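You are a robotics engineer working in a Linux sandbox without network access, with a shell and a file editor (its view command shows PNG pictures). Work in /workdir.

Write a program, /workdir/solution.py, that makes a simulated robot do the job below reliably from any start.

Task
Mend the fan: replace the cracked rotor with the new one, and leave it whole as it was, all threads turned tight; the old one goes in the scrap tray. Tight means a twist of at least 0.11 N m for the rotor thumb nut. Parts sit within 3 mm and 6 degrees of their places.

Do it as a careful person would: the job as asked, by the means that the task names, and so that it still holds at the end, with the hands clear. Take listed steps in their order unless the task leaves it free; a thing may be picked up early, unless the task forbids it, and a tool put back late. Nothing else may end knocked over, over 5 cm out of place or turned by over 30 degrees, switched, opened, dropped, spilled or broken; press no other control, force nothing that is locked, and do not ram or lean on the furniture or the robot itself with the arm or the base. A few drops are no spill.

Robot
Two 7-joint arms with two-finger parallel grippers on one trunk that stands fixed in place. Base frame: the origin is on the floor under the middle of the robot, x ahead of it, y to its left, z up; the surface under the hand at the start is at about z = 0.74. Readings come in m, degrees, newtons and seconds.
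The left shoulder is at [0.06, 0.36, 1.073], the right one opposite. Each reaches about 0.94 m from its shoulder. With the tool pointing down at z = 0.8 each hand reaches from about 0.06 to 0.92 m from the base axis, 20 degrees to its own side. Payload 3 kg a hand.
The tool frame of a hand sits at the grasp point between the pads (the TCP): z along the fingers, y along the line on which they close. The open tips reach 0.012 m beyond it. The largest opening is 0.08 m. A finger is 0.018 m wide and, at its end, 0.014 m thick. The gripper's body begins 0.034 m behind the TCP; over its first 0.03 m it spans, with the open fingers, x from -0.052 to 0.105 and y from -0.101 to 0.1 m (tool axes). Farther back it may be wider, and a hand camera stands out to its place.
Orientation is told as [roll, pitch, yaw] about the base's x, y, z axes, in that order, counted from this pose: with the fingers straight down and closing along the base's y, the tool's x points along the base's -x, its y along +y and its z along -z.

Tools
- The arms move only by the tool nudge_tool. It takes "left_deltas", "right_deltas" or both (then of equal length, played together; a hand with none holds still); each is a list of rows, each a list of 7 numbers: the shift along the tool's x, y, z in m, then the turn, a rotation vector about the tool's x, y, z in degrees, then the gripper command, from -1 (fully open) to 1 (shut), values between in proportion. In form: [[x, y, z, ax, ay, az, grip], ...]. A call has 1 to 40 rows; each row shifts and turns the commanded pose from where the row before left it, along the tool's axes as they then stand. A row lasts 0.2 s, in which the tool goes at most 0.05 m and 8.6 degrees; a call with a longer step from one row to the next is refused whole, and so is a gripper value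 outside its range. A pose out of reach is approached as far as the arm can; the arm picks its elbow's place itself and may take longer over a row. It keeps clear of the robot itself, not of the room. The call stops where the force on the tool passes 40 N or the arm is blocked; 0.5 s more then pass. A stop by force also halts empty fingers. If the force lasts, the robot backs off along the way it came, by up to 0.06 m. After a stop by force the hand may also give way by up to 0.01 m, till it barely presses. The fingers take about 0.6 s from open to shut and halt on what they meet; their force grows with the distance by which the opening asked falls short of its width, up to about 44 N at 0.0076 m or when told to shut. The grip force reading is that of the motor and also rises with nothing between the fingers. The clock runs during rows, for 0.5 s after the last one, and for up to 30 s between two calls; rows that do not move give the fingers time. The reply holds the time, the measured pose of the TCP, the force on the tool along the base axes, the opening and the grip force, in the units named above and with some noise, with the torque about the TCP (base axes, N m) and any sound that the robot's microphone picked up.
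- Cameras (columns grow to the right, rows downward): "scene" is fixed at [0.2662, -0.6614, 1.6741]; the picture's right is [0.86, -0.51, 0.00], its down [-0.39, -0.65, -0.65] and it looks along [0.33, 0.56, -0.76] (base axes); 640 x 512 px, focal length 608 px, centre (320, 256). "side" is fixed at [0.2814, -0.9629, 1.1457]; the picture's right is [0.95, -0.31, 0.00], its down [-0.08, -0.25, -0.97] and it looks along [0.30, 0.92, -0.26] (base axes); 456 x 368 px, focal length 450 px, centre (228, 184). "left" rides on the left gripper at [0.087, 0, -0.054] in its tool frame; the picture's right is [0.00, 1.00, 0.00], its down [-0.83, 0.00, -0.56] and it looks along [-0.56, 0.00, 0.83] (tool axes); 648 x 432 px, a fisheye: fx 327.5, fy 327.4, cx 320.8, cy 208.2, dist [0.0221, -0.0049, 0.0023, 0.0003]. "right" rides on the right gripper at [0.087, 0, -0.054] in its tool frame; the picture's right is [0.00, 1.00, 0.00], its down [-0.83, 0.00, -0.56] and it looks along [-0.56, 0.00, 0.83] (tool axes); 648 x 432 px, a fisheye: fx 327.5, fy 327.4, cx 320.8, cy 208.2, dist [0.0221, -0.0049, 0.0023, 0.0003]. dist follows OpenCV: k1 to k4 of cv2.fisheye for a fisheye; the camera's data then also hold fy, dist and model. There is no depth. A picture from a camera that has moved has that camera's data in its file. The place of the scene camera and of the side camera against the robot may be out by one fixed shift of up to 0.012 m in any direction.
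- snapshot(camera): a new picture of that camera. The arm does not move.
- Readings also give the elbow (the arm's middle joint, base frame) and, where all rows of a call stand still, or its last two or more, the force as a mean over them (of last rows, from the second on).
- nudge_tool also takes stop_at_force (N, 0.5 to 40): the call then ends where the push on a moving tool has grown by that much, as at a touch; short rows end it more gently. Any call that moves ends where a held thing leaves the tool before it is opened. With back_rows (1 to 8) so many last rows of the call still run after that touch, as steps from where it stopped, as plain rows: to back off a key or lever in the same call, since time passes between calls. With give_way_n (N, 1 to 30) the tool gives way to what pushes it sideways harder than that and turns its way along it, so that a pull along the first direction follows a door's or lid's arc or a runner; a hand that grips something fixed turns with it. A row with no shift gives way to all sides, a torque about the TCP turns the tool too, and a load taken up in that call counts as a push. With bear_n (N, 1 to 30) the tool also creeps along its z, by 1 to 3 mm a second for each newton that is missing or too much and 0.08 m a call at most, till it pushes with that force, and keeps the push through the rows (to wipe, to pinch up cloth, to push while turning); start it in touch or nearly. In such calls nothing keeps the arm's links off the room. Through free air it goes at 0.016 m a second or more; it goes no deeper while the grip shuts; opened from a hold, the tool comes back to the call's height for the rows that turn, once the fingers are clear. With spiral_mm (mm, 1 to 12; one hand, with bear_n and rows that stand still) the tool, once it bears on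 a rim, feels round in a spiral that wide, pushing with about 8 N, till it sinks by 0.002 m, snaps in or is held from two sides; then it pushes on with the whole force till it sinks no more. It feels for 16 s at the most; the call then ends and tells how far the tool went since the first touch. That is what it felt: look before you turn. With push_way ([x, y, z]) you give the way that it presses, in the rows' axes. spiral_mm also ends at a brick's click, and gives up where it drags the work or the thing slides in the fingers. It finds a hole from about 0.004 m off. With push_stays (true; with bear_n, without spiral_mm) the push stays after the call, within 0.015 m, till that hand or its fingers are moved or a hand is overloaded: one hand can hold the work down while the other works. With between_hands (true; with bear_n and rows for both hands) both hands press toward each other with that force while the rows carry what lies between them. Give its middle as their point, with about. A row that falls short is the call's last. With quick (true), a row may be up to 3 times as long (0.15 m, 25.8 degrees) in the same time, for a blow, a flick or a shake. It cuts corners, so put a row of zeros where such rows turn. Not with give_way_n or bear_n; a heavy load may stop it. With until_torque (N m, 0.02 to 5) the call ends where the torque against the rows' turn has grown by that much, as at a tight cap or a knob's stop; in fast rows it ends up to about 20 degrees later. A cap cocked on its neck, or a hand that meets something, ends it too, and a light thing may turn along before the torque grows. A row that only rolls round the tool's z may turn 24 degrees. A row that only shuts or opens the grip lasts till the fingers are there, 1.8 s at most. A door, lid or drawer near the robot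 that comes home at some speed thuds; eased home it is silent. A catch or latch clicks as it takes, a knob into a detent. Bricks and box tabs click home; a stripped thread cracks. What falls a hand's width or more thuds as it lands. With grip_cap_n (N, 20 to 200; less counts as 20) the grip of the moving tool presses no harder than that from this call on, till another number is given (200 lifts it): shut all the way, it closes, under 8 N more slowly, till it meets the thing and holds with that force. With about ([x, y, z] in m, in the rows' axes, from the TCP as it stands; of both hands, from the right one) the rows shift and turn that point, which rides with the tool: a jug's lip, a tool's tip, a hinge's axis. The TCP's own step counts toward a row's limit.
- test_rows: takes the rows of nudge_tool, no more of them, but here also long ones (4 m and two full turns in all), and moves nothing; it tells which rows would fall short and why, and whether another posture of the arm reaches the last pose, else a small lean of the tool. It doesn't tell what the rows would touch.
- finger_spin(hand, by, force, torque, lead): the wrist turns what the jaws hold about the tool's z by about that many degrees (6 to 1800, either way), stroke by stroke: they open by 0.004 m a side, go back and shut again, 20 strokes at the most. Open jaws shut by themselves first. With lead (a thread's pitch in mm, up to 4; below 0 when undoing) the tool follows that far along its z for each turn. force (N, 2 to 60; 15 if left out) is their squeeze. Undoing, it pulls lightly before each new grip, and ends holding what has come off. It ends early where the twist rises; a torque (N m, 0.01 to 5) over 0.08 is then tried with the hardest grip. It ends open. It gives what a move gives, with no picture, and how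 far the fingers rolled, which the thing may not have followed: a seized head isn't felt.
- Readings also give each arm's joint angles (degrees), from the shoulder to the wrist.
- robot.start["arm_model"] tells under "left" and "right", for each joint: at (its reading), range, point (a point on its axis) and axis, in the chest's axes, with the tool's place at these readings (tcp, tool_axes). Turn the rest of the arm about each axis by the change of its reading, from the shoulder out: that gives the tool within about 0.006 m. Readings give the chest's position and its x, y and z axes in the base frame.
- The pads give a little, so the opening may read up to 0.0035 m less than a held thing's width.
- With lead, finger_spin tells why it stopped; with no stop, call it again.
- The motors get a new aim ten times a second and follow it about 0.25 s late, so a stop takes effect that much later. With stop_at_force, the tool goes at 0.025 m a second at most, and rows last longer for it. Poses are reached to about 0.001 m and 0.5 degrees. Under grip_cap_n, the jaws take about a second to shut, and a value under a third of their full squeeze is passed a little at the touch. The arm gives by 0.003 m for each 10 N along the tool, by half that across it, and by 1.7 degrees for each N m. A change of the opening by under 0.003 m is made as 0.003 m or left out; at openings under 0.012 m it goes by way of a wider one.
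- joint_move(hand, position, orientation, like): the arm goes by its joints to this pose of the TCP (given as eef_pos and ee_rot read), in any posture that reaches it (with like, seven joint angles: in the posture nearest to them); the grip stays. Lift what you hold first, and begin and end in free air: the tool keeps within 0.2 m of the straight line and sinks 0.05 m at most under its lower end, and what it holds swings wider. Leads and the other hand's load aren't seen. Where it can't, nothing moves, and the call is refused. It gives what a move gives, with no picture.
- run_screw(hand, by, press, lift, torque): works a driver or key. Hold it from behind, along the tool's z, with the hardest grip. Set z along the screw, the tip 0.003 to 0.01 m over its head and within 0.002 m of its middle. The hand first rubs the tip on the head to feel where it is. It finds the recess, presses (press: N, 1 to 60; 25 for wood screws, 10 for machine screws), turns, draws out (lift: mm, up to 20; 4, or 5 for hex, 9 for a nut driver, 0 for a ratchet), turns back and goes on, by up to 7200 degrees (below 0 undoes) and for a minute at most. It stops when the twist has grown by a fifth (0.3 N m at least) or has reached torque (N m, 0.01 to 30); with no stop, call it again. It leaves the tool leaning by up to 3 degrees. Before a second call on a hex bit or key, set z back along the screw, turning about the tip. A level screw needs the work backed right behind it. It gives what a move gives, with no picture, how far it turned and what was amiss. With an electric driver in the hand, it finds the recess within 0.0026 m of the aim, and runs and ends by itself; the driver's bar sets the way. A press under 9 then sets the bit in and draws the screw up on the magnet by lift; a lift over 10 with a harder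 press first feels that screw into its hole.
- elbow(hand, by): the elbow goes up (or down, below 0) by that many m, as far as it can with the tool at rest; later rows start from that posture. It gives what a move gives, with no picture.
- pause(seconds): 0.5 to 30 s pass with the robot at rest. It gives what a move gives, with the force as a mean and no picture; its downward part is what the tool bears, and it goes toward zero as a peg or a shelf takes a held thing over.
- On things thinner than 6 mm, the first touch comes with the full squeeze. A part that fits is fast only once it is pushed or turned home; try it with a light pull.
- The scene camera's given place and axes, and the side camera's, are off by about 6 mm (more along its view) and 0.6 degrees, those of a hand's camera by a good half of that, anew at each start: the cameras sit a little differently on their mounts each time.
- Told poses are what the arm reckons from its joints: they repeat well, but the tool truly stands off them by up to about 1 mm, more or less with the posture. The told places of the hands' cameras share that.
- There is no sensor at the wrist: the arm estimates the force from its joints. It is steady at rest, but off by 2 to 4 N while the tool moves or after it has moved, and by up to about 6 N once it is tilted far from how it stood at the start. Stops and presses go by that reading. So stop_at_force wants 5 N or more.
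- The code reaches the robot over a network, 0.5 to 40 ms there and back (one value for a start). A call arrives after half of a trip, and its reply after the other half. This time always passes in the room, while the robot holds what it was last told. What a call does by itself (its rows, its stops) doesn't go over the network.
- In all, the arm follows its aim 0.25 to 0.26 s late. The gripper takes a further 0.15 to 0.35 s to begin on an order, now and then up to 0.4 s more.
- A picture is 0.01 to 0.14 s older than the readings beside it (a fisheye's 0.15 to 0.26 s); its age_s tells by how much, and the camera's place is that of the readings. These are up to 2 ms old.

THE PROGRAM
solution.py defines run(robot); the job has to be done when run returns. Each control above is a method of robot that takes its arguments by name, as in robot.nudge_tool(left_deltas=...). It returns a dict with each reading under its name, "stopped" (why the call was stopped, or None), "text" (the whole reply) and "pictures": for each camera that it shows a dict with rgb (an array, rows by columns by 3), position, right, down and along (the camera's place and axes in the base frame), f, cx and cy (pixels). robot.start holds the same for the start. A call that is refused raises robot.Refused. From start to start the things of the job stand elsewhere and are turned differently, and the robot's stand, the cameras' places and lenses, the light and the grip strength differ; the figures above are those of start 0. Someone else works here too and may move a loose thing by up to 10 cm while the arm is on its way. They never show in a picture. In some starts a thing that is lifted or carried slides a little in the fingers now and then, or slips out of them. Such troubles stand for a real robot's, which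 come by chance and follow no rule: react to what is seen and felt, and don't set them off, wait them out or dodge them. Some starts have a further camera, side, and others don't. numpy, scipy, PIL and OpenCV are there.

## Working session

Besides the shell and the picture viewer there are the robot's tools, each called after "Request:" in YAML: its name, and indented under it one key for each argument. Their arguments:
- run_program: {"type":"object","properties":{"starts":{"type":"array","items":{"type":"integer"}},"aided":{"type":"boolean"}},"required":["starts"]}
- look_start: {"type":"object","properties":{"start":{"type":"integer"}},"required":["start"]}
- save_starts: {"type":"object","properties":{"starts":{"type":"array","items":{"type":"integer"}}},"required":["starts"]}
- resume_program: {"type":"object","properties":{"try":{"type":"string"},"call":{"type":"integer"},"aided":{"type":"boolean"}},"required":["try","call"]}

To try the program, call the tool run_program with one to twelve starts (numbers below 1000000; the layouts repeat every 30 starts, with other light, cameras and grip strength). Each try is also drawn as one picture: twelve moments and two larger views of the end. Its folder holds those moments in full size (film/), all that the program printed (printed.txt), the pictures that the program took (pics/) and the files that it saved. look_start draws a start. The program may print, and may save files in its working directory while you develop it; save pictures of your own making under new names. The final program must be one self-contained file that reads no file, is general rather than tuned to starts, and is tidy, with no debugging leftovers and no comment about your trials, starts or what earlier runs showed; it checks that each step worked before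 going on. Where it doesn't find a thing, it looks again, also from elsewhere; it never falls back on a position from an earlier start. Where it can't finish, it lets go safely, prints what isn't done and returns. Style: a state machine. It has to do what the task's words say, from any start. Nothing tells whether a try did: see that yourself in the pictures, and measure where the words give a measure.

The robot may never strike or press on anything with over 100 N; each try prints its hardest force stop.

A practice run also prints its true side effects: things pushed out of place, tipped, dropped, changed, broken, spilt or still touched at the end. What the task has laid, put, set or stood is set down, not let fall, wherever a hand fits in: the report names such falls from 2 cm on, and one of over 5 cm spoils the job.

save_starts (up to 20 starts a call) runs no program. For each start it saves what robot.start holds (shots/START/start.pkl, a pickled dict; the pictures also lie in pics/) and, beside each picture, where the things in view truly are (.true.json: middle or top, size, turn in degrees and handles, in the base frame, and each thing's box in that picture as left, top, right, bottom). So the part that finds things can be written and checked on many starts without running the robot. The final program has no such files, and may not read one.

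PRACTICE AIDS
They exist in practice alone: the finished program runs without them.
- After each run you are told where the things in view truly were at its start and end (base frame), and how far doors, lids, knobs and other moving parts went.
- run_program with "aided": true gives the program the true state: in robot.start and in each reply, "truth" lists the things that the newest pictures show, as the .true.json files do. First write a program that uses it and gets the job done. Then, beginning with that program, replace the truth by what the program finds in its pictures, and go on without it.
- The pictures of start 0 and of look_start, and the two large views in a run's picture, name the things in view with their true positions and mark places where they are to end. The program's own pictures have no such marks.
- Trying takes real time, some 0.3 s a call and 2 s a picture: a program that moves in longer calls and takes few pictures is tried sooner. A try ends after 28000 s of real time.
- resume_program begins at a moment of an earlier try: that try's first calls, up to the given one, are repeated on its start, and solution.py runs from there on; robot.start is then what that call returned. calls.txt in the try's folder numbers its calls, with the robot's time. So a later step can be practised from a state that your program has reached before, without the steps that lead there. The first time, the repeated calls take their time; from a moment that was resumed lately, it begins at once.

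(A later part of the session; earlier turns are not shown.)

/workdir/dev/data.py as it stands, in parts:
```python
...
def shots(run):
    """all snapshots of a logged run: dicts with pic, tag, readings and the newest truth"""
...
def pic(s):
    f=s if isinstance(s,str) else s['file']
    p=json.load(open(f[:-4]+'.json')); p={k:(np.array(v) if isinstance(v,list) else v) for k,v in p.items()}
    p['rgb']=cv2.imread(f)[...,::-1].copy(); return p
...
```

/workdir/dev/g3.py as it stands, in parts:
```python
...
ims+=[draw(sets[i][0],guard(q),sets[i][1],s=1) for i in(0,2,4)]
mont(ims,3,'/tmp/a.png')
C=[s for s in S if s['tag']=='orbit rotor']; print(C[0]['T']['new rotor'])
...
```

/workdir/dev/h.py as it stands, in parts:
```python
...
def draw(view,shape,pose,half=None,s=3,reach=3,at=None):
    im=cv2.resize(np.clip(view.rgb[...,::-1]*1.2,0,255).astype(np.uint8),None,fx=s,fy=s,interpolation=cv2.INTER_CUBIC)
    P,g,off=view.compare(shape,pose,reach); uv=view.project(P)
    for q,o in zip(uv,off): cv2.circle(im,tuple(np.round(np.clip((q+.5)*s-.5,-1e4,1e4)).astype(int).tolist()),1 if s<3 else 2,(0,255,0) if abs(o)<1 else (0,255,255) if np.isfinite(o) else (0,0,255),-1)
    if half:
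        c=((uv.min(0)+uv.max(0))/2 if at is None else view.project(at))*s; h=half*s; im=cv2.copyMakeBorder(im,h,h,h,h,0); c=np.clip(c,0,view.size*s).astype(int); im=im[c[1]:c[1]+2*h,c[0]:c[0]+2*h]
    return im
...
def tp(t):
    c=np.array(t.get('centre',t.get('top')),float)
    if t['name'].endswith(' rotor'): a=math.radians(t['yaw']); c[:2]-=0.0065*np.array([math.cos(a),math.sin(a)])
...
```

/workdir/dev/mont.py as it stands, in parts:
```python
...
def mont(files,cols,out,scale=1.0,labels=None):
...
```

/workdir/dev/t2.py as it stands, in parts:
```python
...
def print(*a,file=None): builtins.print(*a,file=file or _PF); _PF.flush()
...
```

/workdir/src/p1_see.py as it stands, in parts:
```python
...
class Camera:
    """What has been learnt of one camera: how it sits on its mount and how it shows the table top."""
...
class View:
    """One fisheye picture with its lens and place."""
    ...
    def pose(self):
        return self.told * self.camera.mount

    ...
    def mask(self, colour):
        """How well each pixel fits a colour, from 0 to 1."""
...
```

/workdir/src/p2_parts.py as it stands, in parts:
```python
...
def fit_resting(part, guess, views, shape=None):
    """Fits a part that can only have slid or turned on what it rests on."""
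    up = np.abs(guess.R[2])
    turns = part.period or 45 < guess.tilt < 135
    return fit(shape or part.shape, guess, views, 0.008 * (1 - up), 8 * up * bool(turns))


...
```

Request:
run_program:
  starts: [4,9,2,13,23,3,5,6,8,11,12,17]
  aided: true

```text
start 4: the program ran to its end; ended at 716 s after 393 calls; force stops 0; side effects: none; picture: runs/023_start4/film.png
truly, at the start (base frame, m): new rotor middle [0.484, 0.344, 0.757], turned 115.0 degrees; fan guard middle [0.46, 0.05, 0.912], turned -90.0 degrees; rotor thumb nut middle [0.46, 0.05, 0.904], turned -90.0 degrees; guard clip middle [0.46, 0.168, 0.897], turned -90.0 degrees; guard clip middle [0.46, -0.068, 0.897], turned -90.0 degrees; cracked rotor middle [0.46, 0.044, 0.877], turned -90.0 degrees; tfan scrap top [0.52, -0.287, 0.744], turned -89.0 degrees; table fan middle [0.46, 0.05, 0.823], turned -90.0 degrees; leaflet middle [0.769, -0.251, 0.873], turned -99.0 degrees
truly, at the end (base frame, m): new rotor middle [0.484, 0.344, 0.757], turned 115.0 degrees; fan guard middle [0.46, 0.05, 0.912], turned -90.0 degrees; rotor thumb nut middle [0.46, 0.05, 0.904], turned -90.0 degrees; guard clip middle [0.46, 0.168, 0.897], turned -90.0 degrees; guard clip middle [0.46, -0.068, 0.897], turned -90.0 degrees; cracked rotor middle [0.46, 0.044, 0.877], turned -90.0 degrees; tfan scrap top [0.52, -0.287, 0.744], turned -89.0 degrees; scrap tray middle [0.52, -0.287, 0.751], turned -89.0 degrees; leaflet middle [0.769, -0.251, 0.873], turned -99.0 degrees
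Trouble trying to look the table over: the fan can't be measured.
Trouble trying to look the table over: the fan can't be measured.
Trouble trying to look the table over: the fan can't be measured.
Trouble trying to look the table over: the fan can't be measured.
Trouble trying to look the table over: the fan can't be measured.
Not done: look the table over; pull the clips off; lift the guard off; undo the thumb nut; lay the cracked rotor in the scrap tray; put the new rotor on; screw the thumb nut on; tighten the thumb nut; put the guard on; push the clips on; check the work.
calls 393 pics 113 t 715.6 cpu 200

start 9: the program ran to its end; ended at 779 s after 417 calls; force stops 0; side effects: none; picture: runs/023_start9/film.png
truly, at the start (base frame, m): new rotor middle [0.468, 0.464, 0.757], turned -137.0 degrees; fan guard middle [0.46, 0.1, 0.912], turned -90.0 degrees; rotor thumb nut middle [0.46, 0.1, 0.904], turned -90.0 degrees; guard clip middle [0.46, 0.218, 0.897], turned -90.0 degrees; guard clip middle [0.46, -0.018, 0.897], turned -90.0 degrees; cracked rotor middle [0.46, 0.094, 0.877], turned -90.0 degrees; tfan scrap top [0.39, -0.176, 0.744], turned -86.0 degrees; leaflet middle [0.74, -0.21, 0.873], turned -95.0 degrees; table fan middle [0.46, 0.1, 0.823], turned -90.0 degrees; scrap tray middle [0.39, -0.176, 0.751], turned -86.0 degrees
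truly, at the end (base frame, m): new rotor middle [0.468, 0.464, 0.757], turned -137.0 degrees; fan guard middle [0.46, 0.1, 0.912], turned -90.0 degrees; rotor thumb nut middle [0.46, 0.1, 0.904], turned -90.0 degrees; guard clip middle [0.46, 0.218, 0.897], turned -90.0 degrees; guard clip middle [0.46, -0.018, 0.897], turned -90.0 degrees; cracked rotor middle [0.46, 0.094, 0.877], turned -90.0 degrees; tfan scrap top [0.39, -0.176, 0.744], turned -86.0 degrees; scrap tray middle [0.39, -0.176, 0.751], turned -86.0 degrees; leaflet middle [0.74, -0.21, 0.873], turned -95.0 degrees
Trouble trying to look the table over: the fan can't be measured.
Trouble trying to look the table over: the fan can't be measured.
Trouble trying to look the table over: the fan can't be measured.
Trouble trying to look the table over: the fan can't be measured.
Trouble trying to look the table over: the fan can't be measured.
Not done: look the table over; pull the clips off; lift the guard off; undo the thumb nut; lay the cracked rotor in the scrap tray; put the new rotor on; screw the thumb nut on; tighten the thumb nut; put the guard on; push the clips on; check the work.
calls 417 pics 120 t 778.8 cpu 219

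start 2: the program ran to its end; ended at 305 s after 185 calls; force stops 0; side effects: none; picture: runs/023_start2/film.png
truly, at the start (base frame, m): new rotor middle [0.69, 0.205, 0.757], turned -117.0 degrees; fan guard middle [0.51, -0.05, 0.912], turned -90.0 degrees; rotor thumb nut middle [0.51, -0.05, 0.904], turned -90.0 degrees; guard clip middle [0.51, 0.068, 0.897], turned -90.0 degrees; guard clip middle [0.51, -0.168, 0.897], turned -90.0 degrees; cracked rotor middle [0.51, -0.057, 0.877], turned -90.0 degrees; tfan scrap top [0.451, -0.356, 0.744], turned -109.0 degrees; table fan middle [0.51, -0.05, 0.823], turned -90.0 degrees; scrap tray middle [0.451, -0.356, 0.751], turned -109.0 degrees
truly, at the end (base frame, m): new rotor middle [0.69, 0.205, 0.757], turned -117.0 degrees; fan guard middle [0.51, -0.05, 0.912], turned -90.0 degrees; rotor thumb nut middle [0.51, -0.05, 0.904], turned -90.0 degrees; guard clip middle [0.51, 0.068, 0.897], turned -90.0 degrees; guard clip middle [0.51, -0.168, 0.897], turned -90.0 degrees; cracked rotor middle [0.51, -0.057, 0.877], turned -90.0 degrees; tfan scrap top [0.451, -0.356, 0.744], turned -109.0 degrees; scrap tray middle [0.451, -0.356, 0.751], turned -109.0 degrees; leaflet middle [0.818, -0.452, 0.873], turned -88.0 degrees
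Trouble trying to look the table over: the fan can't be measured.
Trouble trying to look the table over: the fan can't be measured.
Trouble trying to look the table over: the fan can't be measured.
Trouble trying to look the table over: the fan can't be measured.
Trouble trying to look the table over: the fan can't be measured.
Not done: look the table over; pull the clips off; lift the guard off; undo the thumb nut; lay the cracked rotor in the scrap tray; put the new rotor on; screw the thumb nut on; tighten the thumb nut; put the guard on; push the clips on; check the work.
calls 185 pics 50 t 304.6 cpu 53

start 13: the program ran to its end; ended at 732 s after 396 calls; force stops 0; side effects: none; picture: runs/023_start13/film.png
truly, at the start (base frame, m): new rotor middle [0.521, 0.344, 0.757], turned -177.0 degrees; fan guard middle [0.56, 0.0, 0.912], turned -90.0 degrees; rotor thumb nut middle [0.56, 0.0, 0.904], turned -90.0 degrees; guard clip middle [0.56, 0.118, 0.897], turned -90.0 degrees; guard clip middle [0.56, -0.118, 0.897], turned -90.0 degrees; cracked rotor middle [0.56, -0.006, 0.877], turned -90.0 degrees; tfan scrap top [0.525, -0.294, 0.744], turned -60.0 degrees; scrap tray middle [0.525, -0.294, 0.751], turned -60.0 degrees; table fan middle [0.56, 0.0, 0.823], turned -90.0 degrees
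truly, at the end (base frame, m): new rotor middle [0.521, 0.344, 0.757], turned -177.0 degrees; fan guard middle [0.56, 0.0, 0.912], turned -90.0 degrees; rotor thumb nut middle [0.56, 0.0, 0.904], turned -90.0 degrees; guard clip middle [0.56, 0.118, 0.897], turned -90.0 degrees; guard clip middle [0.56, -0.118, 0.897], turned -90.0 degrees; cracked rotor middle [0.56, -0.006, 0.877], turned -90.0 degrees; tfan scrap top [0.525, -0.294, 0.744], turned -60.0 degrees; scrap tray middle [0.525, -0.294, 0.751], turned -60.0 degrees; leaflet middle [0.877, -0.398, 0.873], turned -93.0 degrees
Trouble trying to look the table over: the fan can't be measured.
Trouble trying to look the table over: the fan can't be measured.
Trouble trying to look the table over: the fan can't be measured.
Trouble trying to look the table over: the fan can't be measured.
Trouble trying to look the table over: the fan can't be measured.
Not done: look the table over; pull the clips off; lift the guard off; undo the thumb nut; lay the cracked rotor in the scrap tray; put the new rotor on; screw the thumb nut on; tighten the thumb nut; put the guard on; push the clips on; check the work.
calls 396 pics 115 t 732.1 cpu 207

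start 23: the program ran to its end; ended at 314 s after 190 calls; force stops 0; side effects: none; picture: runs/023_start23/film.png
truly, at the start (base frame, m): new rotor middle [0.55, 0.297, 0.757], turned 77.0 degrees; fan guard middle [0.46, 0.0, 0.912], turned -90.0 degrees; rotor thumb nut middle [0.46, 0.0, 0.904], turned -90.0 degrees; guard clip middle [0.46, 0.118, 0.897], turned -90.0 degrees; guard clip middle [0.46, -0.118, 0.897], turned -90.0 degrees; cracked rotor middle [0.46, -0.006, 0.877], turned -90.0 degrees; tfan scrap top [0.517, -0.275, 0.744], turned -89.0 degrees; leaflet middle [0.786, -0.215, 0.873], turned -87.0 degrees; table fan middle [0.46, 0.0, 0.823], turned -90.0 degrees; scrap tray middle [0.517, -0.275, 0.751], turned -89.0 degrees
truly, at the end (base frame, m): new rotor middle [0.55, 0.297, 0.757], turned 77.0 degrees; fan guard middle [0.46, 0.0, 0.912], turned -90.0 degrees; rotor thumb nut middle [0.46, 0.0, 0.904], turned -90.0 degrees; guard clip middle [0.46, 0.118, 0.897], turned -90.0 degrees; guard clip middle [0.46, -0.118, 0.897], turned -90.0 degrees; cracked rotor middle [0.46, -0.006, 0.877], turned -90.0 degrees; tfan scrap top [0.517, -0.275, 0.744], turned -89.0 degrees; scrap tray middle [0.517, -0.275, 0.751], turned -89.0 degrees
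Trouble trying to look the table over: the fan can't be measured.
Trouble trying to look the table over: the fan can't be measured.
Trouble trying to look the table over: the fan can't be measured.
Trouble trying to look the table over: the fan can't be measured.
Trouble trying to look the table over: the fan can't be measured.
Not done: look the table over; pull the clips off; lift the guard off; undo the thumb nut; lay the cracked rotor in the scrap tray; put the new rotor on; screw the thumb nut on; tighten the thumb nut; put the guard on; push the clips on; check the work.
calls 190 pics 50 t 314.4 cpu 52

start 3: the program ran to its end; ended at 1080 s after 513 calls; force stops 0; side effects: none; picture: runs/023_start3/film.png
truly, at the start (base frame, m): new rotor middle [0.532, 0.313, 0.757], turned 136.0 degrees; fan guard middle [0.51, 0.05, 0.912], turned -90.0 degrees; rotor thumb nut middle [0.51, 0.05, 0.904], turned -90.0 degrees; guard clip middle [0.51, 0.168, 0.897], turned -90.0 degrees; guard clip middle [0.51, -0.068, 0.897], turned -90.0 degrees; cracked rotor middle [0.51, 0.043, 0.877], turned -90.0 degrees; tfan scrap top [0.414, -0.215, 0.744], turned -98.0 degrees; table fan middle [0.51, 0.05, 0.823], turned -90.0 degrees; scrap tray middle [0.414, -0.215, 0.751], turned -98.0 degrees
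truly, at the end (base frame, m): new rotor middle [0.506, 0.054, 0.877], turned 149.0 degrees; fan guard middle [0.511, 0.054, 0.921], turned -85.0 degrees; rotor thumb nut middle [0.511, 0.05, 0.904], turned 71.0 degrees; guard clip middle [0.699, 0.26, 0.75], turned -90.0 degrees; guard clip middle [0.659, -0.18, 0.75], turned -180.0 degrees; cracked rotor middle [0.414, -0.222, 0.761], turned -88.0 degrees; tfan scrap top [0.414, -0.215, 0.744], turned -98.0 degrees; scrap tray middle [0.414, -0.215, 0.751], turned -98.0 degrees; leaflet middle [0.858, -0.296, 0.873], turned -89.0 degrees
Trouble trying to put the guard on: the guard doesn't sit right.
Trouble trying to put the guard on: the fan is not to be seen.
Trouble trying to put the guard on: the fan can't be measured.
Trouble trying to put the guard on: the fan is not to be seen.
Trouble trying to put the guard on: the fan can't be measured.
Not done: put the guard on; push the clips on; check the work.
calls 513 pics 126 t 1079.6 cpu 92

start 5: the program ran to its end; ended at 325 s after 261 calls; force stops 0; side effects: none; picture: runs/023_start5/film.png
truly, at the start (base frame, m): new rotor middle [0.562, 0.337, 0.757], turned -80.0 degrees; fan guard middle [0.56, 0.1, 0.912], turned -90.0 degrees; rotor thumb nut middle [0.56, 0.1, 0.904], turned -90.0 degrees; guard clip middle [0.56, 0.218, 0.897], turned -90.0 degrees; guard clip middle [0.56, -0.018, 0.897], turned -90.0 degrees; cracked rotor middle [0.56, 0.094, 0.877], turned -90.0 degrees; tfan scrap top [0.571, -0.228, 0.744], turned -127.0 degrees; table fan middle [0.56, 0.1, 0.823], turned -90.0 degrees; scrap tray middle [0.571, -0.228, 0.751], turned -127.0 degrees
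truly, at the end (base frame, m): new rotor middle [0.562, 0.337, 0.757], turned -80.0 degrees; fan guard middle [0.56, 0.1, 0.912], turned -90.0 degrees; rotor thumb nut middle [0.56, 0.1, 0.904], turned -90.0 degrees; guard clip middle [0.561, 0.218, 0.897], turned -90.0 degrees; guard clip middle [0.442, -0.311, 0.749], turned 139.0 degrees; cracked rotor middle [0.56, 0.093, 0.877], turned -90.0 degrees; tfan scrap top [0.571, -0.228, 0.744], turned -127.0 degrees; scrap tray middle [0.571, -0.228, 0.751], turned -127.0 degrees; leaflet middle [0.852, -0.294, 0.873], turned -84.0 degrees
Trouble trying to pull the clips off: the right hand has lost its hold.
Trouble trying to put things in order: there is no way to get at the right clip.
Trouble trying to put things in order: there is no way to get at the right clip.
Trouble trying to put things in order: there is no way to get at the right clip.
Trouble trying to put things in order: there is no way to get at the right clip.
Not done: pull the clips off; lift the guard off; undo the thumb nut; lay the cracked rotor in the scrap tray; put the new rotor on; screw the thumb nut on; tighten the thumb nut; put the guard on; push the clips on; check the work.
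calls 261 pics 57 t 324.6 cpu 14

start 6: the program ran to its end; ended at 490 s after 247 calls; force stops 0; side effects: none; picture: runs/023_start6/film.png
truly, at the start (base frame, m): new rotor middle [0.659, 0.387, 0.757], turned -171.0 degrees; fan guard middle [0.51, 0.1, 0.912], turned -90.0 degrees; rotor thumb nut middle [0.51, 0.1, 0.904], turned -90.0 degrees; guard clip middle [0.51, 0.218, 0.897], turned -90.0 degrees; guard clip middle [0.51, -0.018, 0.897], turned -90.0 degrees; cracked rotor middle [0.51, 0.094, 0.877], turned -90.0 degrees; tfan scrap top [0.461, -0.164, 0.744], turned -81.0 degrees; leaflet middle [0.814, -0.173, 0.873], turned -94.0 degrees; table fan middle [0.51, 0.1, 0.823], turned -90.0 degrees; scrap tray middle [0.461, -0.164, 0.751], turned -81.0 degrees
truly, at the end (base frame, m): new rotor middle [0.659, 0.387, 0.757], turned -171.0 degrees; fan guard middle [0.51, 0.1, 0.912], turned -90.0 degrees; rotor thumb nut middle [0.51, 0.1, 0.904], turned -90.0 degrees; guard clip middle [0.51, 0.218, 0.897], turned -90.0 degrees; guard clip middle [0.51, -0.018, 0.897], turned -90.0 degrees; cracked rotor middle [0.51, 0.094, 0.877], turned -90.0 degrees; tfan scrap top [0.461, -0.164, 0.744], turned -81.0 degrees; scrap tray middle [0.461, -0.164, 0.751], turned -81.0 degrees; leaflet middle [0.814, -0.173, 0.873], turned -94.0 degrees
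Trouble trying to look the table over: the fan can't be measured.
Trouble trying to look the table over: the fan can't be measured.
Trouble trying to look the table over: the fan can't be measured.
Trouble trying to look the table over: the fan can't be measured.
Trouble trying to look the table over: the fan can't be measured.
Not done: look the table over; pull the clips off; lift the guard off; undo the thumb nut; lay the cracked rotor in the scrap tray; put the new rotor on; screw the thumb nut on; tighten the thumb nut; put the guard on; push the clips on; check the work.
calls 247 pics 68 t 490.1 cpu 124

start 8: the program ran to its end; ended at 973 s after 498 calls; force stops 0; side effects: none; picture: runs/023_start8/film.png
truly, at the start (base frame, m): new rotor middle [0.494, 0.391, 0.757], turned -11.0 degrees; fan guard middle [0.46, 0.1, 0.912], turned -90.0 degrees; rotor thumb nut middle [0.46, 0.1, 0.904], turned -90.0 degrees; guard clip middle [0.46, 0.218, 0.897], turned -90.0 degrees; guard clip middle [0.46, -0.018, 0.897], turned -90.0 degrees; cracked rotor middle [0.46, 0.094, 0.877], turned -90.0 degrees; tfan scrap top [0.513, -0.212, 0.744], turned -110.0 degrees; leaflet middle [0.765, -0.108, 0.873], turned -88.0 degrees; table fan middle [0.46, 0.1, 0.823], turned -90.0 degrees
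truly, at the end (base frame, m): new rotor middle [0.467, 0.103, 0.877], turned 26.0 degrees; fan guard middle [0.461, 0.1, 0.912], turned -94.0 degrees; rotor thumb nut middle [0.461, 0.1, 0.904], turned 69.0 degrees; guard clip middle [0.469, 0.218, 0.897], turned -95.0 degrees; guard clip middle [0.453, -0.017, 0.897], turned -95.0 degrees; cracked rotor middle [0.513, -0.219, 0.761], turned -90.0 degrees; tfan scrap top [0.513, -0.212, 0.744], turned -110.0 degrees; scrap tray middle [0.513, -0.212, 0.751], turned -110.0 degrees
The fan is mended.
calls 498 pics 107 t 973.3 cpu 25

start 11: the program ran to its end; ended at 302 s after 182 calls; force stops 0; side effects: none; picture: runs/023_start11/film.png
truly, at the start (base frame, m): new rotor middle [0.653, 0.33, 0.757], turned -73.0 degrees; fan guard middle [0.56, 0.0, 0.912], turned -90.0 degrees; rotor thumb nut middle [0.56, 0.0, 0.904], turned -90.0 degrees; guard clip middle [0.56, 0.118, 0.897], turned -90.0 degrees; guard clip middle [0.56, -0.118, 0.897], turned -90.0 degrees; cracked rotor middle [0.56, -0.006, 0.877], turned -90.0 degrees; tfan scrap top [0.57, -0.32, 0.744], turned -111.0 degrees; scrap tray middle [0.57, -0.32, 0.751], turned -111.0 degrees; table fan middle [0.56, 0.0, 0.823], turned -90.0 degrees; leaflet middle [0.84, -0.272, 0.873], turned -93.0 degrees
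truly, at the end (base frame, m): new rotor middle [0.653, 0.33, 0.757], turned -73.0 degrees; fan guard middle [0.56, 0.0, 0.912], turned -90.0 degrees; rotor thumb nut middle [0.56, 0.0, 0.904], turned -90.0 degrees; guard clip middle [0.56, 0.118, 0.897], turned -90.0 degrees; guard clip middle [0.56, -0.118, 0.897], turned -90.0 degrees; cracked rotor middle [0.56, -0.006, 0.877], turned -90.0 degrees; tfan scrap top [0.57, -0.32, 0.744], turned -111.0 degrees; scrap tray middle [0.57, -0.32, 0.751], turned -111.0 degrees
Trouble trying to look the table over: the fan can't be measured.
Trouble trying to look the table over: the fan can't be measured.
Trouble trying to look the table over: the fan can't be measured.
Trouble trying to look the table over: the fan can't be measured.
Trouble trying to look the table over: the fan can't be measured.
Not done: look the table over; pull the clips off; lift the guard off; undo the thumb nut; lay the cracked rotor in the scrap tray; put the new rotor on; screw the thumb nut on; tighten the thumb nut; put the guard on; push the clips on; check the work.
calls 182 pics 50 t 301.7 cpu 54

start 12: the program ran to its end; ended at 1003 s after 505 calls; force stops 0; side effects: none; picture: runs/023_start12/film.png
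truly, at the start (base frame, m): new rotor middle [0.549, 0.297, 0.757], turned 127.0 degrees; fan guard middle [0.51, 0.0, 0.912], turned -90.0 degrees; rotor thumb nut middle [0.51, 0.0, 0.904], turned -90.0 degrees; guard clip middle [0.51, 0.118, 0.897], turned -90.0 degrees; guard clip middle [0.51, -0.118, 0.897], turned -90.0 degrees; cracked rotor middle [0.51, -0.006, 0.877], turned -90.0 degrees; tfan scrap top [0.422, -0.33, 0.744], turned -53.0 degrees; leaflet middle [0.775, -0.33, 0.873], turned -87.0 degrees; scrap tray middle [0.422, -0.33, 0.751], turned -53.0 degrees; table fan middle [0.51, 0.0, 0.823], turned -90.0 degrees
truly, at the end (base frame, m): new rotor middle [0.506, 0.003, 0.877], turned 146.0 degrees; fan guard middle [0.511, 0.0, 0.912], turned -94.0 degrees; rotor thumb nut middle [0.511, 0.0, 0.904], turned -160.0 degrees; guard clip middle [0.519, 0.118, 0.897], turned -21.0 degrees; guard clip middle [0.502, -0.118, 0.897], turned -93.0 degrees; cracked rotor middle [0.422, -0.336, 0.761], turned -90.0 degrees; tfan scrap top [0.422, -0.33, 0.744], turned -53.0 degrees; scrap tray middle [0.422, -0.33, 0.751], turned -53.0 degrees; leaflet middle [0.775, -0.33, 0.873], turned -87.0 degrees
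The fan is mended.
calls 505 pics 107 t 1002.8 cpu 25

start 17: the program ran to its end; ended at 957 s after 499 calls; force stops 0; side effects: none; picture: runs/023_start17/film.png
truly, at the start (base frame, m): new rotor middle [0.498, 0.309, 0.757], turned 79.0 degrees; fan guard middle [0.46, 0.0, 0.912], turned -90.0 degrees; rotor thumb nut middle [0.46, 0.0, 0.904], turned -90.0 degrees; guard clip middle [0.46, 0.118, 0.897], turned -90.0 degrees; guard clip middle [0.46, -0.118, 0.897], turned -90.0 degrees; cracked rotor middle [0.46, -0.006, 0.877], turned -90.0 degrees; tfan scrap top [0.444, -0.275, 0.744], turned -84.0 degrees; leaflet middle [0.747, -0.39, 0.873], turned -83.0 degrees; table fan middle [0.46, 0.0, 0.823], turned -90.0 degrees; scrap tray middle [0.444, -0.275, 0.751], turned -84.0 degrees
truly, at the end (base frame, m): new rotor middle [0.468, 0.002, 0.877], turned 29.0 degrees; fan guard middle [0.463, -0.001, 0.912], turned -91.0 degrees; rotor thumb nut middle [0.462, -0.001, 0.904], turned -91.0 degrees; guard clip middle [0.465, 0.117, 0.897], turned -92.0 degrees; guard clip middle [0.46, -0.119, 0.897], turned -93.0 degrees; cracked rotor middle [0.444, -0.283, 0.761], turned -91.0 degrees; tfan scrap top [0.444, -0.275, 0.744], turned -84.0 degrees; leaflet middle [0.747, -0.39, 0.873], turned -83.0 degrees; scrap tray middle [0.444, -0.275, 0.751], turned -84.0 degrees
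The fan is mended.
calls 499 pics 105 t 956.9 cpu 24
```

```bash
cd /workdir; for s in 4 9 2 13 23 6 11; do echo == $s; grep '^#' runs/023_start$s/log.txt | cut -c1-150 | grep -E 'nearby|anywhere fan|calibrate ->' | head -7; done; cat dev/h.py dev/mont.py
```

```text
== 4
#  anywhere fan -> []  sup 0.24 pic1
#  anywhere fan -> []  sup 0.22 pic2
#  anywhere fan -> []  sup 0.26 pic3
#  anywhere fan -> []  sup 0.17 pic4
#  anywhere fan -> []  sup 0.23 pic5
#  anywhere fan -> []  sup 0.22 pic6
#  anywhere fan -> [(0.4578 0.0554 0.8830 y-0.3 t0.0)]  sup 0.39 pic7
== 9
#  anywhere fan -> []  sup 0.23 pic1
#  anywhere fan -> []  sup 0.25 pic2
#  anywhere fan -> []  sup 0.23 pic3
#  anywhere fan -> []  sup 0.20 pic4
#  anywhere fan -> []  sup 0.25 pic5
#  anywhere fan -> []  sup 0.19 pic6
#  anywhere fan -> [(0.4654 0.1001 0.8830 y0.1 t0.0)]  sup 0.39 pic7
== 2
#  anywhere fan -> [(0.5128 -0.0480 0.8830 y0.9 t0.0)]  sup 0.34 pic1
#   nearby fan -> None  sup 0.18 pic6
#   nearby fan -> None  sup 0.17 pic7
#    anywhere fan -> [(0.5131 -0.0490 0.8830 y1.1 t0.0)]  sup 0.35 pic8
#   nearby fan -> None  sup 0.13 pic9
#   nearby fan -> None  sup 0.13 pic10
#  anywhere fan -> [(0.5131 -0.0489 0.8830 y0.9 t0.0)]  sup 0.37 pic11
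== 13
#  anywhere fan -> []  sup 0.26 pic1
#  anywhere fan -> []  sup 0.24 pic2
#  anywhere fan -> []  sup 0.27 pic3
#  anywhere fan -> []  sup 0.29 pic4
#  anywhere fan -> [(0.5564 -0.0006 0.8830 y-0.4 t0.0)]  sup 0.42 pic5
#   nearby fan ->  (0.5565 -0.0000 0.8830 y-0.4 t0.0) err -3.5 -0.0 0.0 y-0.4 sup 0.24 pic10
# calibrate -> None (0.5591 0.0014 0.8830 y0.0 t0.0) err -0.9 1.4 0.0 y0.0 mount [-0.   1.9 -1.9] sup 0.77 pic14
== 23
#  anywhere fan -> [(0.4591 -0.0022 0.8830 y-0.0 t0.0)]  sup 0.36 pic1
#   nearby fan -> None  sup 0.12 pic6
#   nearby fan -> None  sup 0.11 pic7
#    anywhere fan -> [(0.4590 -0.0025 0.8830 y-0.2 t0.0)]  sup 0.34 pic8
#   nearby fan -> None  sup 0.11 pic9
#   nearby fan -> None  sup 0.11 pic10
#  anywhere fan -> [(0.4589 -0.0024 0.8830 y-0.1 t0.0)]  sup 0.36 pic11
== 6
#  anywhere fan -> [(0.5126 0.0996 0.8830 y-0.5 t0.0)]  sup 0.30 pic1
#   nearby fan -> None  sup 0.16 pic6
#   nearby fan -> None  sup 0.16 pic7
#    anywhere fan -> []  sup 0.27 pic8
#    anywhere fan -> []  sup 0.26 pic9
#    anywhere fan -> [(0.5085 0.0984 0.8830 y0.2 t0.0)]  sup 0.35 pic10
#   nearby fan -> None  sup 0.18 pic11
== 11
#  anywhere fan -> [(0.5617 0.0003 0.8830 y-0.2 t0.0)]  sup 0.40 pic1
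#   nearby fan -> None  sup 0.15 pic6
#   nearby fan -> None  sup 0.14 pic7
#    anywhere fan -> [(0.5613 0.0007 0.8830 y-0.1 t0.0)]  sup 0.39 pic8
#   nearby fan -> None  sup 0.11 pic9
#   nearby fan -> None  sup 0.12 pic10
#  anywhere fan -> [(0.5613 0.0006 0.8830 y-0.1 t0.0)]  sup 0.39 pic11
from data import *
from mont import mont
for _f in('p0_head','p1_see','p2_parts'): exec(open(f'/workdir/src/{_f}.py').read())
np.set_printoptions(precision=2,suppress=True,linewidth=170)
def draw(view,shape,pose,half=None,s=3,reach=3,at=None):
    im=cv2.resize(np.clip(view.rgb[...,::-1]*1.2,0,255).astype(np.uint8),None,fx=s,fy=s,interpolation=cv2.INTER_CUBIC)
    P,g,off=view.compare(shape,pose,reach); uv=view.project(P)
    for q,o in zip(uv,off): cv2.circle(im,tuple(np.round(np.clip((q+.5)*s-.5,-1e4,1e4)).astype(int).tolist()),1 if s<3 else 2,(0,255,0) if abs(o)<1 else (0,255,255) if np.isfinite(o) else (0,0,255),-1)
    if half:
        c=((uv.min(0)+uv.max(0))/2 if at is None else view.project(at))*s; h=half*s; im=cv2.copyMakeBorder(im,h,h,h,h,0); c=np.clip(c,0,view.size*s).astype(int); im=im[c[1]:c[1]+2*h,c[0]:c[0]+2*h]
    return im
def views(run):
    S=[s for s in shots(run) if s['cam'] in('left','right')]; cams={k:Camera() for k in('left','right')}
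    for s in S: s['view']=View(pic(s),cams[s['cam']]); s['hand']=Pose(s['rd'][s['cam']+'_eef_pos'],turn(s['rd'][s['cam']+'_ee_rot'],'xyz'))
    return S,cams
def tp(t):
    c=np.array(t.get('centre',t.get('top')),float)
    if t['name'].endswith(' rotor'): a=math.radians(t['yaw']); c[:2]-=0.0065*np.array([math.cos(a),math.sin(a)])
    return upright(c,RIM if t['name']=='table fan' else t.get('foot_top_z',[TABLE])[0],t.get('yaw',0)+90)
def mvec(p): return np.r_[p.p*1000,Rotation.from_matrix(p.R).as_rotvec(degrees=True)]
import types
def mk(side): return make_clip(types.SimpleNamespace(name='',side=side))
PARTS={'table fan':make_fan(),'fan guard':make_guard(),'guard clip':mk(1),'rotor thumb nut':make_nut(),'new rotor':make_rotor('new','blue',False),'cracked rotor':make_rotor('old','tan',True),'tfan scrap':make_tray()}
CLOSED=KNOB+sum([placed(c.shape,c.seat) for c in(mk(1),mk(-1))],[])
def calibrated(run):
    S,cams=views(run)
    for h in('left','right'):
        C=[s for s in S if s['tag']=='calib' and s['cam']==h]
        if len(C)>1: fit(CLOSED,upright(C[0]['T']['fan guard']['centre'],RIM),[s['view'] for s in C[1:]],(0.01,0.01,0),(0,0,5),reach=16,tune=cams[h])
    return S,cams
import pickle
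def lazy(run,want=lambda s:True):
    f=f'/tmp/cal_{run}.pkl'
    if not os.path.exists(f):
        S,cams=calibrated(run); pickle.dump({k:(c.mount.p,c.mount.R,c.wood) for k,c in cams.items()},open(f,'wb')); del S
    cams={}
    for k,(p,R,w) in pickle.load(open(f,'rb')).items(): cams[k]=Camera(); cams[k].mount=Pose(p,R); cams[k].wood=w
    for i,s in enumerate(shots(run)):
        if s['cam'] in cams and want(s):
            s=dict(s,i=i,view=View(pic(s),cams[s['cam']]),hand=Pose(s['rd'][s['cam']+'_eef_pos'],turn(s['rd'][s['cam']+'_ee_rot'],'xyz'))); yield s
import sys,cv2,numpy as np
def mont(files,cols,out,scale=1.0,labels=None):
    ims=[cv2.imread(f) if isinstance(f,str) else f for f in files]
    h=max(i.shape[0] for i in ims); w=max(i.shape[1] for i in ims)
    rows=(len(ims)+cols-1)//cols
    M=np.zeros((rows*h,cols*w,3),np.uint8)
    for k,i in enumerate(ims):
        r,c=divmod(k,cols); M[r*h:r*h+i.shape[0],c*w:c*w+i.shape[1]]=i
        cv2.putText(M,str(labels[k]) if labels is not None else str(k),(c*w+5,r*h+int(22/min(scale,1))),cv2.FONT_HERSHEY_SIMPLEX,0.7/min(scale,1),(0,255,255),2)
    if scale!=1: M=cv2.resize(M,None,fx=scale,fy=scale,interpolation=cv2.INTER_AREA if scale<1 else cv2.INTER_CUBIC)
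    cv2.imwrite(out,M)
if __name__=='__main__':
    out,cols,scale=sys.argv[1],int(sys.argv[2]),float(sys.argv[3])
    fs=sys.argv[4:]
    mont(fs,cols,out,scale,[f.split('/')[-1][:-4] for f in fs])
```

```bash
cd /workdir && cat dev/data.py; cat > dev/g1.py <<'E'
from h import *
ims=[];lab=[]
for run,n in (('023_start23',6),('023_start2',6),('023_start11',6),('023_start8',6)):
    S=[s for s in shots(run) if s['cam'] in('left','right') and s['n']>0]; cams={k:Camera() for k in('left','right')}
    for s in S[:n]: v=View(pic(s),cams[s['cam']])
    g=PARTS['fan guard']; shape=g.shape+CLOSED[1:]
    T=tp(s['T']['fan guard']); pose,sup=fit_resting(replace(PARTS['table fan'],shape=shape),T,[v])
    print(run,s['cam'],sup,pose.p-T.p,cams[s['cam']].wood)
    ims.append(draw(v,shape,pose,s=1)); ims.append(np.dstack([(v.mask(c)*255).astype(np.uint8) for c in('pale','green','red')])); lab+=[run,'']
mont(ims,2,'/tmp/a.png',1,lab)
E
cd dev && python g1.py
```

```text
import json,glob,os,cv2,numpy as np
def shots(run):
    """all snapshots of a logged run: dicts with pic, tag, readings and the newest truth"""
    files=[f for f in sorted(glob.glob(f'/workdir/runs/{run}/pics/*.png'),key=lambda f:int(f.split('/')[-1].split('_')[0])) if '/000_' not in f]
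    out=[];T={};clips=[];last={}
    for l in open(f'/workdir/runs/{run}/log.jsonl'):
        d=json.loads(l); last.update(d)
        fresh=set()
        for t in d.get('truth') or []:
            if t['name']!='guard clip': T[t['name']]=t
            fresh.add(t['name'])
        c=[t for t in d.get('truth') or [] if t['name']=='guard clip']
        if d['call']=='snapshot':
            cam=d['args']['camera']; f=[files[len(out)]]; assert cam in f[0].split('/')[-1]
            out.append(dict(run=run,n=d['n'],tag=d['tag'][5:],cam=cam,file=f[0],rd=dict(last),T=dict(T),clips=c,fresh=fresh))
    return out
def pic(s):
    f=s if isinstance(s,str) else s['file']
    p=json.load(open(f[:-4]+'.json')); p={k:(np.array(v) if isinstance(v,list) else v) for k,v in p.items()}
    p['rgb']=cv2.imread(f)[...,::-1].copy(); return p
RUNS=['015_start1','015_start28']+['017_start%d'%s for s in(2,7,10,13,23,29)]; SET=['018_start17','018_start9','018_start4']
023_start23 right 0.11071428571428571 [-0. -0.  0.] [ 0.28 -0.44  4.49]
023_start2 right 0.175 [-0. -0.  0.] [ 0.19 -0.39  4.95]
023_start11 right 0.11071428571428571 [-0. -0.  0.] [ 0.3  -0.48  5.01]
023_start8 right 0.4035714285714286 [-0.  0.  0.] [ 0.25 -0.44  4.73]
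```

View /tmp/a.png

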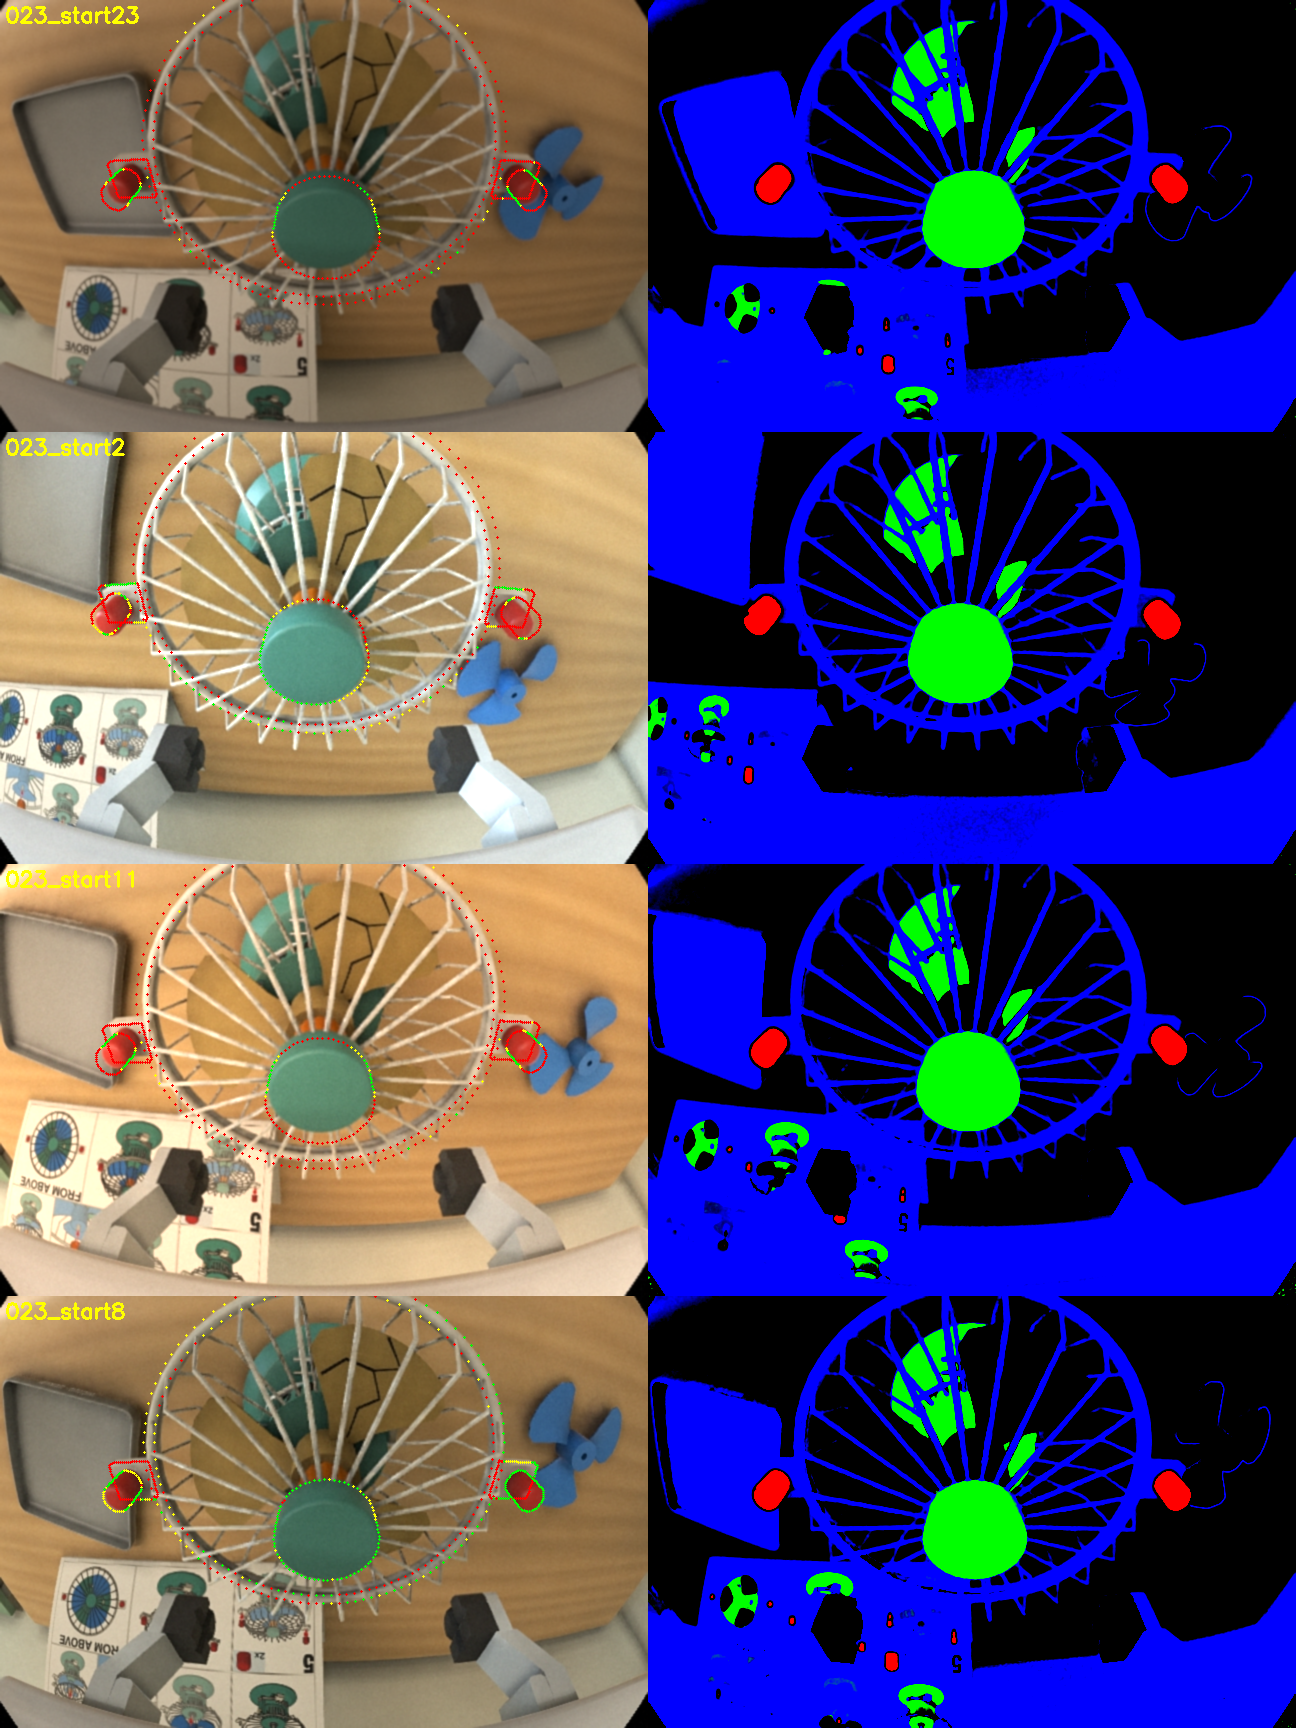

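```bash
cd /workdir && awk '/^#fit_guard/,0' runs/023_start3/log.txt | cut -c1-170 | awk '/^# offer/,/^#recover/' | head -42; echo; awk '/pop/,0' runs/023_start5/log.txt | cut -c1-170 | head -36
```

```text
# offer left [call 348 t 798.2]
> 349 nudge left_=(8, [0.0004, 0.0004, -0.21, 0.0, 0.0, 0.0], 1.0) 
>   t 800.5 l [0.6789, 0.5399, 1.0088] [0.2, 0.0, -1.4] F [-0.7, 0.4, -1.6] Mz -0.07 w 0.0422 j7 -19.2
> 350 nudge left_=(18, [0.1558, -0.493, -0.0012, 0.1002, 0.1006, -0.2313], 1.0) 
>   t 804.6 l [0.5116, 0.0507, 1.0085] [-0.1, 0.2, -1.3] F [0.0, 0.7, -1.8] Mz -0.02 w 0.0422 j7 34.0
> 351 nudge left_=(1, [-0.0006, -0.0001, 0.0257, -0.1997, -0.1, -0.1315], 1.0) 
>   t 805.4 l [0.513, 0.0498, 0.9832] [0.3, -0.1, -1.2] F [0.4, 0.4, -1.4] Mz -0.06 w 0.0422 j7 35.2
> 352 nudge left_=(2, [0.0, 0.0, 0.0, 0.0, 0.0, 0.0], 1.0) 
>   t 806.4 l [0.5129, 0.0501, 0.9828] [0.3, 0.0, -1.2] F [-0.6, 0.7, -1.1] Mz -0.04 w 0.0422 j7 35.1
> 353 snaps camer=left pic79
#   regard ->  held [  0.    0.2 -58.7] y2.1 t0.3 (0.5129 0.0506 0.9241 y0.9 t0.4) err -0.2 0.5 1.1 y-0.1 sup 0.48 pic79
#   nearby fan ->  (0.5118 0.0509 0.8830 y-1.0 t0.0) err 0.8 0.9 0.0 y-0.0 sup 0.42 pic79
#  aim -> True (0.5118 0.0509 0.8830 y-1.0 t0.0) err 0.8 0.9 0.0 y-0.0 sup 0.48 pic79
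> 354 nudge left_=(2, [0.0008, 0.0004, 0.0191, 0.2387, 0.2948, 1.8757], 1.0) 
>   t 808.0 l [0.5116, 0.0511, 0.964] [0.1, 0.2, -3.1] F [-1.0, -1.0, -0.5] Mz 0.07 w 0.042 j7 33.4
> 355 nudge left_=(1, [-0.0005, -0.0004, 0.0003, 0.0437, 0.1006, -0.0251], 1.0) 
>   t 808.8 l [0.5126, 0.0507, 0.9636] [0.1, 0.2, -3.0] F [0.4, -0.8, -0.1] Mz 0.03 w 0.042 j7 33.4
> 356 nudge left_=(7, [-0.0001, -0.0, 0.0268, 0.0, 0.0, 0.0], 1.0) stop_=6 
>   t 810.0 l [0.5128, 0.0505, 0.9596] [0.0, 0.2, -3.0] F [-0.6, -0.4, 1.5] Mz 0.04 w 0.042 j7 33.5
! 356 stopped in row 3 (left hand): the force on the tool changed by as much as was asked; the commanded pose now lies on the row's line, as far along as the tool got
> 357 nudge left_=(2, [0.0, 0.0, 0.0, 0.0, 0.0, 0.0], 1.0) 
>   t 810.9 l [0.5128, 0.0505, 0.9596] [0.0, 0.3, -3.0] F [-0.7, -0.1, 0.9] Mz 0.15 w 0.042 j7 33.4
> 358 snaps camer=left pic80
#   regard ->  held [  0.2   0.  -60.7] y4.7 t0.1 (0.5127 0.0505 0.8989 y1.7 t0.4) err 0.9 0.5 0.9 y-0.3 truetilt 1 sup 0.46 pic80
> 359 nudge left_=(6, [-0.0001, 0.0, 0.0207, 0.0, 0.0, 0.0], 1.0) stop_=6 
>   t 812.5 l [0.5128, 0.0506, 0.9596] [0.0, 0.2, -3.0] F [-0.3, 0.0, 0.1] Mz 0.1 w 0.042 j7 33.5
! 359 stopped in row 2 (left hand): the force on the tool changed by as much as was asked; the commanded pose now lies on the row's line, as far along as the tool got
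> 360 nudge left_=(2, [0.0, 0.0, 0.0, 0.0, 0.0, 0.0], 1.0) 
>   t 813.4 l [0.5128, 0.0506, 0.9596] [0.0, 0.2, -3.0] F [-0.4, 0.2, 0.0] Mz 0.09 w 0.042 j7 33.4
> 361 snaps camer=left pic81
#   regard ->  held [ -0.1  -0.2 -60.7] y4.8 t0.7 (0.5125 0.0505 0.8989 y1.8 t0.9) err 0.9 0.4 1.9 y-0.2 truetilt 1 sup 0.43 pic81
#  lower -> 0.0155  sup 0.46 pic81
> 362 nudge left_=(8, [0.0, 0.0, 0.0, 0.0, 0.0, 0.0], 1.0) bear_=8 spira=4 
>   t 827.5 l [0.5164, 0.0525, 0.952] [3.3, 0.2, -2.3] F [0.8, -0.7, 0.7] Mz 0.07 w 0.0418 j7 37.3
! 362 the left tool went since the first touch: [0.0036, 0.002, -0.0075]
! 362 stopped in row 8 (left hand): it sank and bears again, or is held from two sides; the commanded pose is now the measured one
> 363 nudge left_=(2, [-0.0, -0.0003, 0.0056, 0.0, 0.0, 0.0], 1.0) stop_=6 
>   t 828.5 l [0.5164, 0.0524, 0.952] [3.3, 0.2, -2.3] F [0.4, -0.6, 1.0] Mz 0.1 w 0.0418 j7 37.3
! 363 stopped in row 2 (left hand): the force on the tool changed by as much as was asked; the commanded pose now lies on the row's line, as far along as the tool got
#  lower -> 0.0006   pic81
# leave_on_fan left [call 363 t 828.5]
#  withdraw left [call 363 t 828.5]

! 89 heard: pop
> 90 nudge right=(4, [0.1089, -0.0001, -0.0175, 0.0996, 0.2002, -0.2254], 1.0) 
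>   t 115.8 r [0.5591, -0.1281, 0.9474] [0.0, -0.2, 89.8] F [-0.1, 0.6, -0.4] Mz -0.06 w 0.0178 j7 -61.6
#  put_aside right [call 90 t 115.8]
#   choose_place -> (0.5000 -0.4100 0.7555 y59.8 t0.0)   pic22
> 91 nudge right=(4, [-0.0003, 0.0, -0.0981, 0.0, 0.0, 0.0], 1.0) 
>   t 117.5 r [0.5603, -0.1284, 1.0451] [0.2, -0.1, 89.7] F [-0.3, 0.5, -0.6] Mz 0.04 w 0.0173 j7 -64.4
> 92 nudge right=(10, [0.2846, -0.0083, -0.0007, 0.226, 0.0478, 29.9001], 1.0) 
>   t 120.0 r [0.5006, -0.4109, 1.0462] [-0.1, 0.0, 60.2] F [-0.9, 0.9, -0.8] Mz -0.01 w 0.0173 j7 -67.5
> 93 nudge right=(8, [-0.0005, 0.0012, 0.2207, -0.1, 0.0003, 0.4], 1.0) 
>   t 121.3 r [0.5011, -0.4094, 0.9684] [-0.1, 0.0, 59.8] F [0.7, -0.5, -0.3] Mz 0.01 w 0.0 j7 -66.5
! 93 heard: thud
! 93 stopped in row 3 (right hand): the held thing left the tool; the commanded pose is now the measured one
#  put_aside TROUBLE the right hand has lost its hold 
# remove TROUBLE the right hand has lost its hold 
#pull_clips TROUBLE the right hand has lost its hold 
#recover [call 93 t 121.3]
> 94 pause secon=0.5 
> 95 nudge right=(1, [0.0, 0.0, 0.0, 0.0, 0.0, 0.0], -0.25) 
>   t 123.6 r [0.501, -0.4098, 0.9682] [-0.2, 0.0, 59.8] F [0.2, 0.1, -0.2] Mz -0.02 w 0.0497 j7 -66.7
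# withdraw left [call 95 t 123.6]
> 96 nudge left_=(2, [0.0, 0.0, 0.0, 0.0, 0.0, 0.0], 1.0) 
>   t 124.5 l [0.5609, 0.0989, 0.9438] [0.3, -14.1, -90.5] F [-3.8, 1.6, 22.8] Mz -0.15 w 0.0421 j7 -78.0
> 97 nudge left_=(2, [-0.0015, 0.0, -0.0061, 0.0, 0.0, 0.0], 1.0) 
>   t 125.4 l [0.5608, 0.0989, 0.9438] [0.3, -14.1, -90.5] F [-0.3, 0.4, 11.3] Mz -0.17 w 0.0421 j7 -77.9
> 98 nudge left_=(1, [-0.0007, 0.0, -0.0027, 0.0, 0.0, 0.0], 1.0) 
>   t 126.1 l [0.5607, 0.099, 0.9438] [0.3, -14.1, -90.5] F [1.5, 0.3, 4.8] Mz -0.12 w 0.0421 j7 -77.9
> 99 nudge left_=(1, [0.0, 0.0, 0.0, 0.0, 0.0, 0.0], -0.6) 
>   t 127.2 l [0.56, 0.0997, 0.9416] [-0.1, -13.8, -89.8] F [0.3, 1.2, 0.6] Mz 0.01 w 0.0643 j7 -77.0
> 100 nudge left_=(4, [-0.0119, -0.0001, -0.0486, 0.0, 0.0, 0.0], -0.6) 
>   t 128.5 l [0.5596, 0.0996, 0.9911] [-0.1, -13.7, -89.8] F [0.5, 1.4, 0.8] Mz -0.02 w 0.0643 j7 -75.8
# make_ready right clip [call 100 t 128.5]
#  locate right clip [call 100 t 128.5]
#   examine right clip (0.5011 -0.4094 0.7400 y59.8 t0.0) [call 100 t 128.5]
> 101 nudge left_=(17, [0.3422, 0.2524, -0.1212, -10.7846, 13.6142, -88.96], -0.6) 
>   t 132.6 l [0.5015, 0.5804, 1.058] [-0.5, 0.2, -0.1] F [0.2, 1.0, 1.6] Mz 0.02 w 0.0643 j7 -26.2
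```

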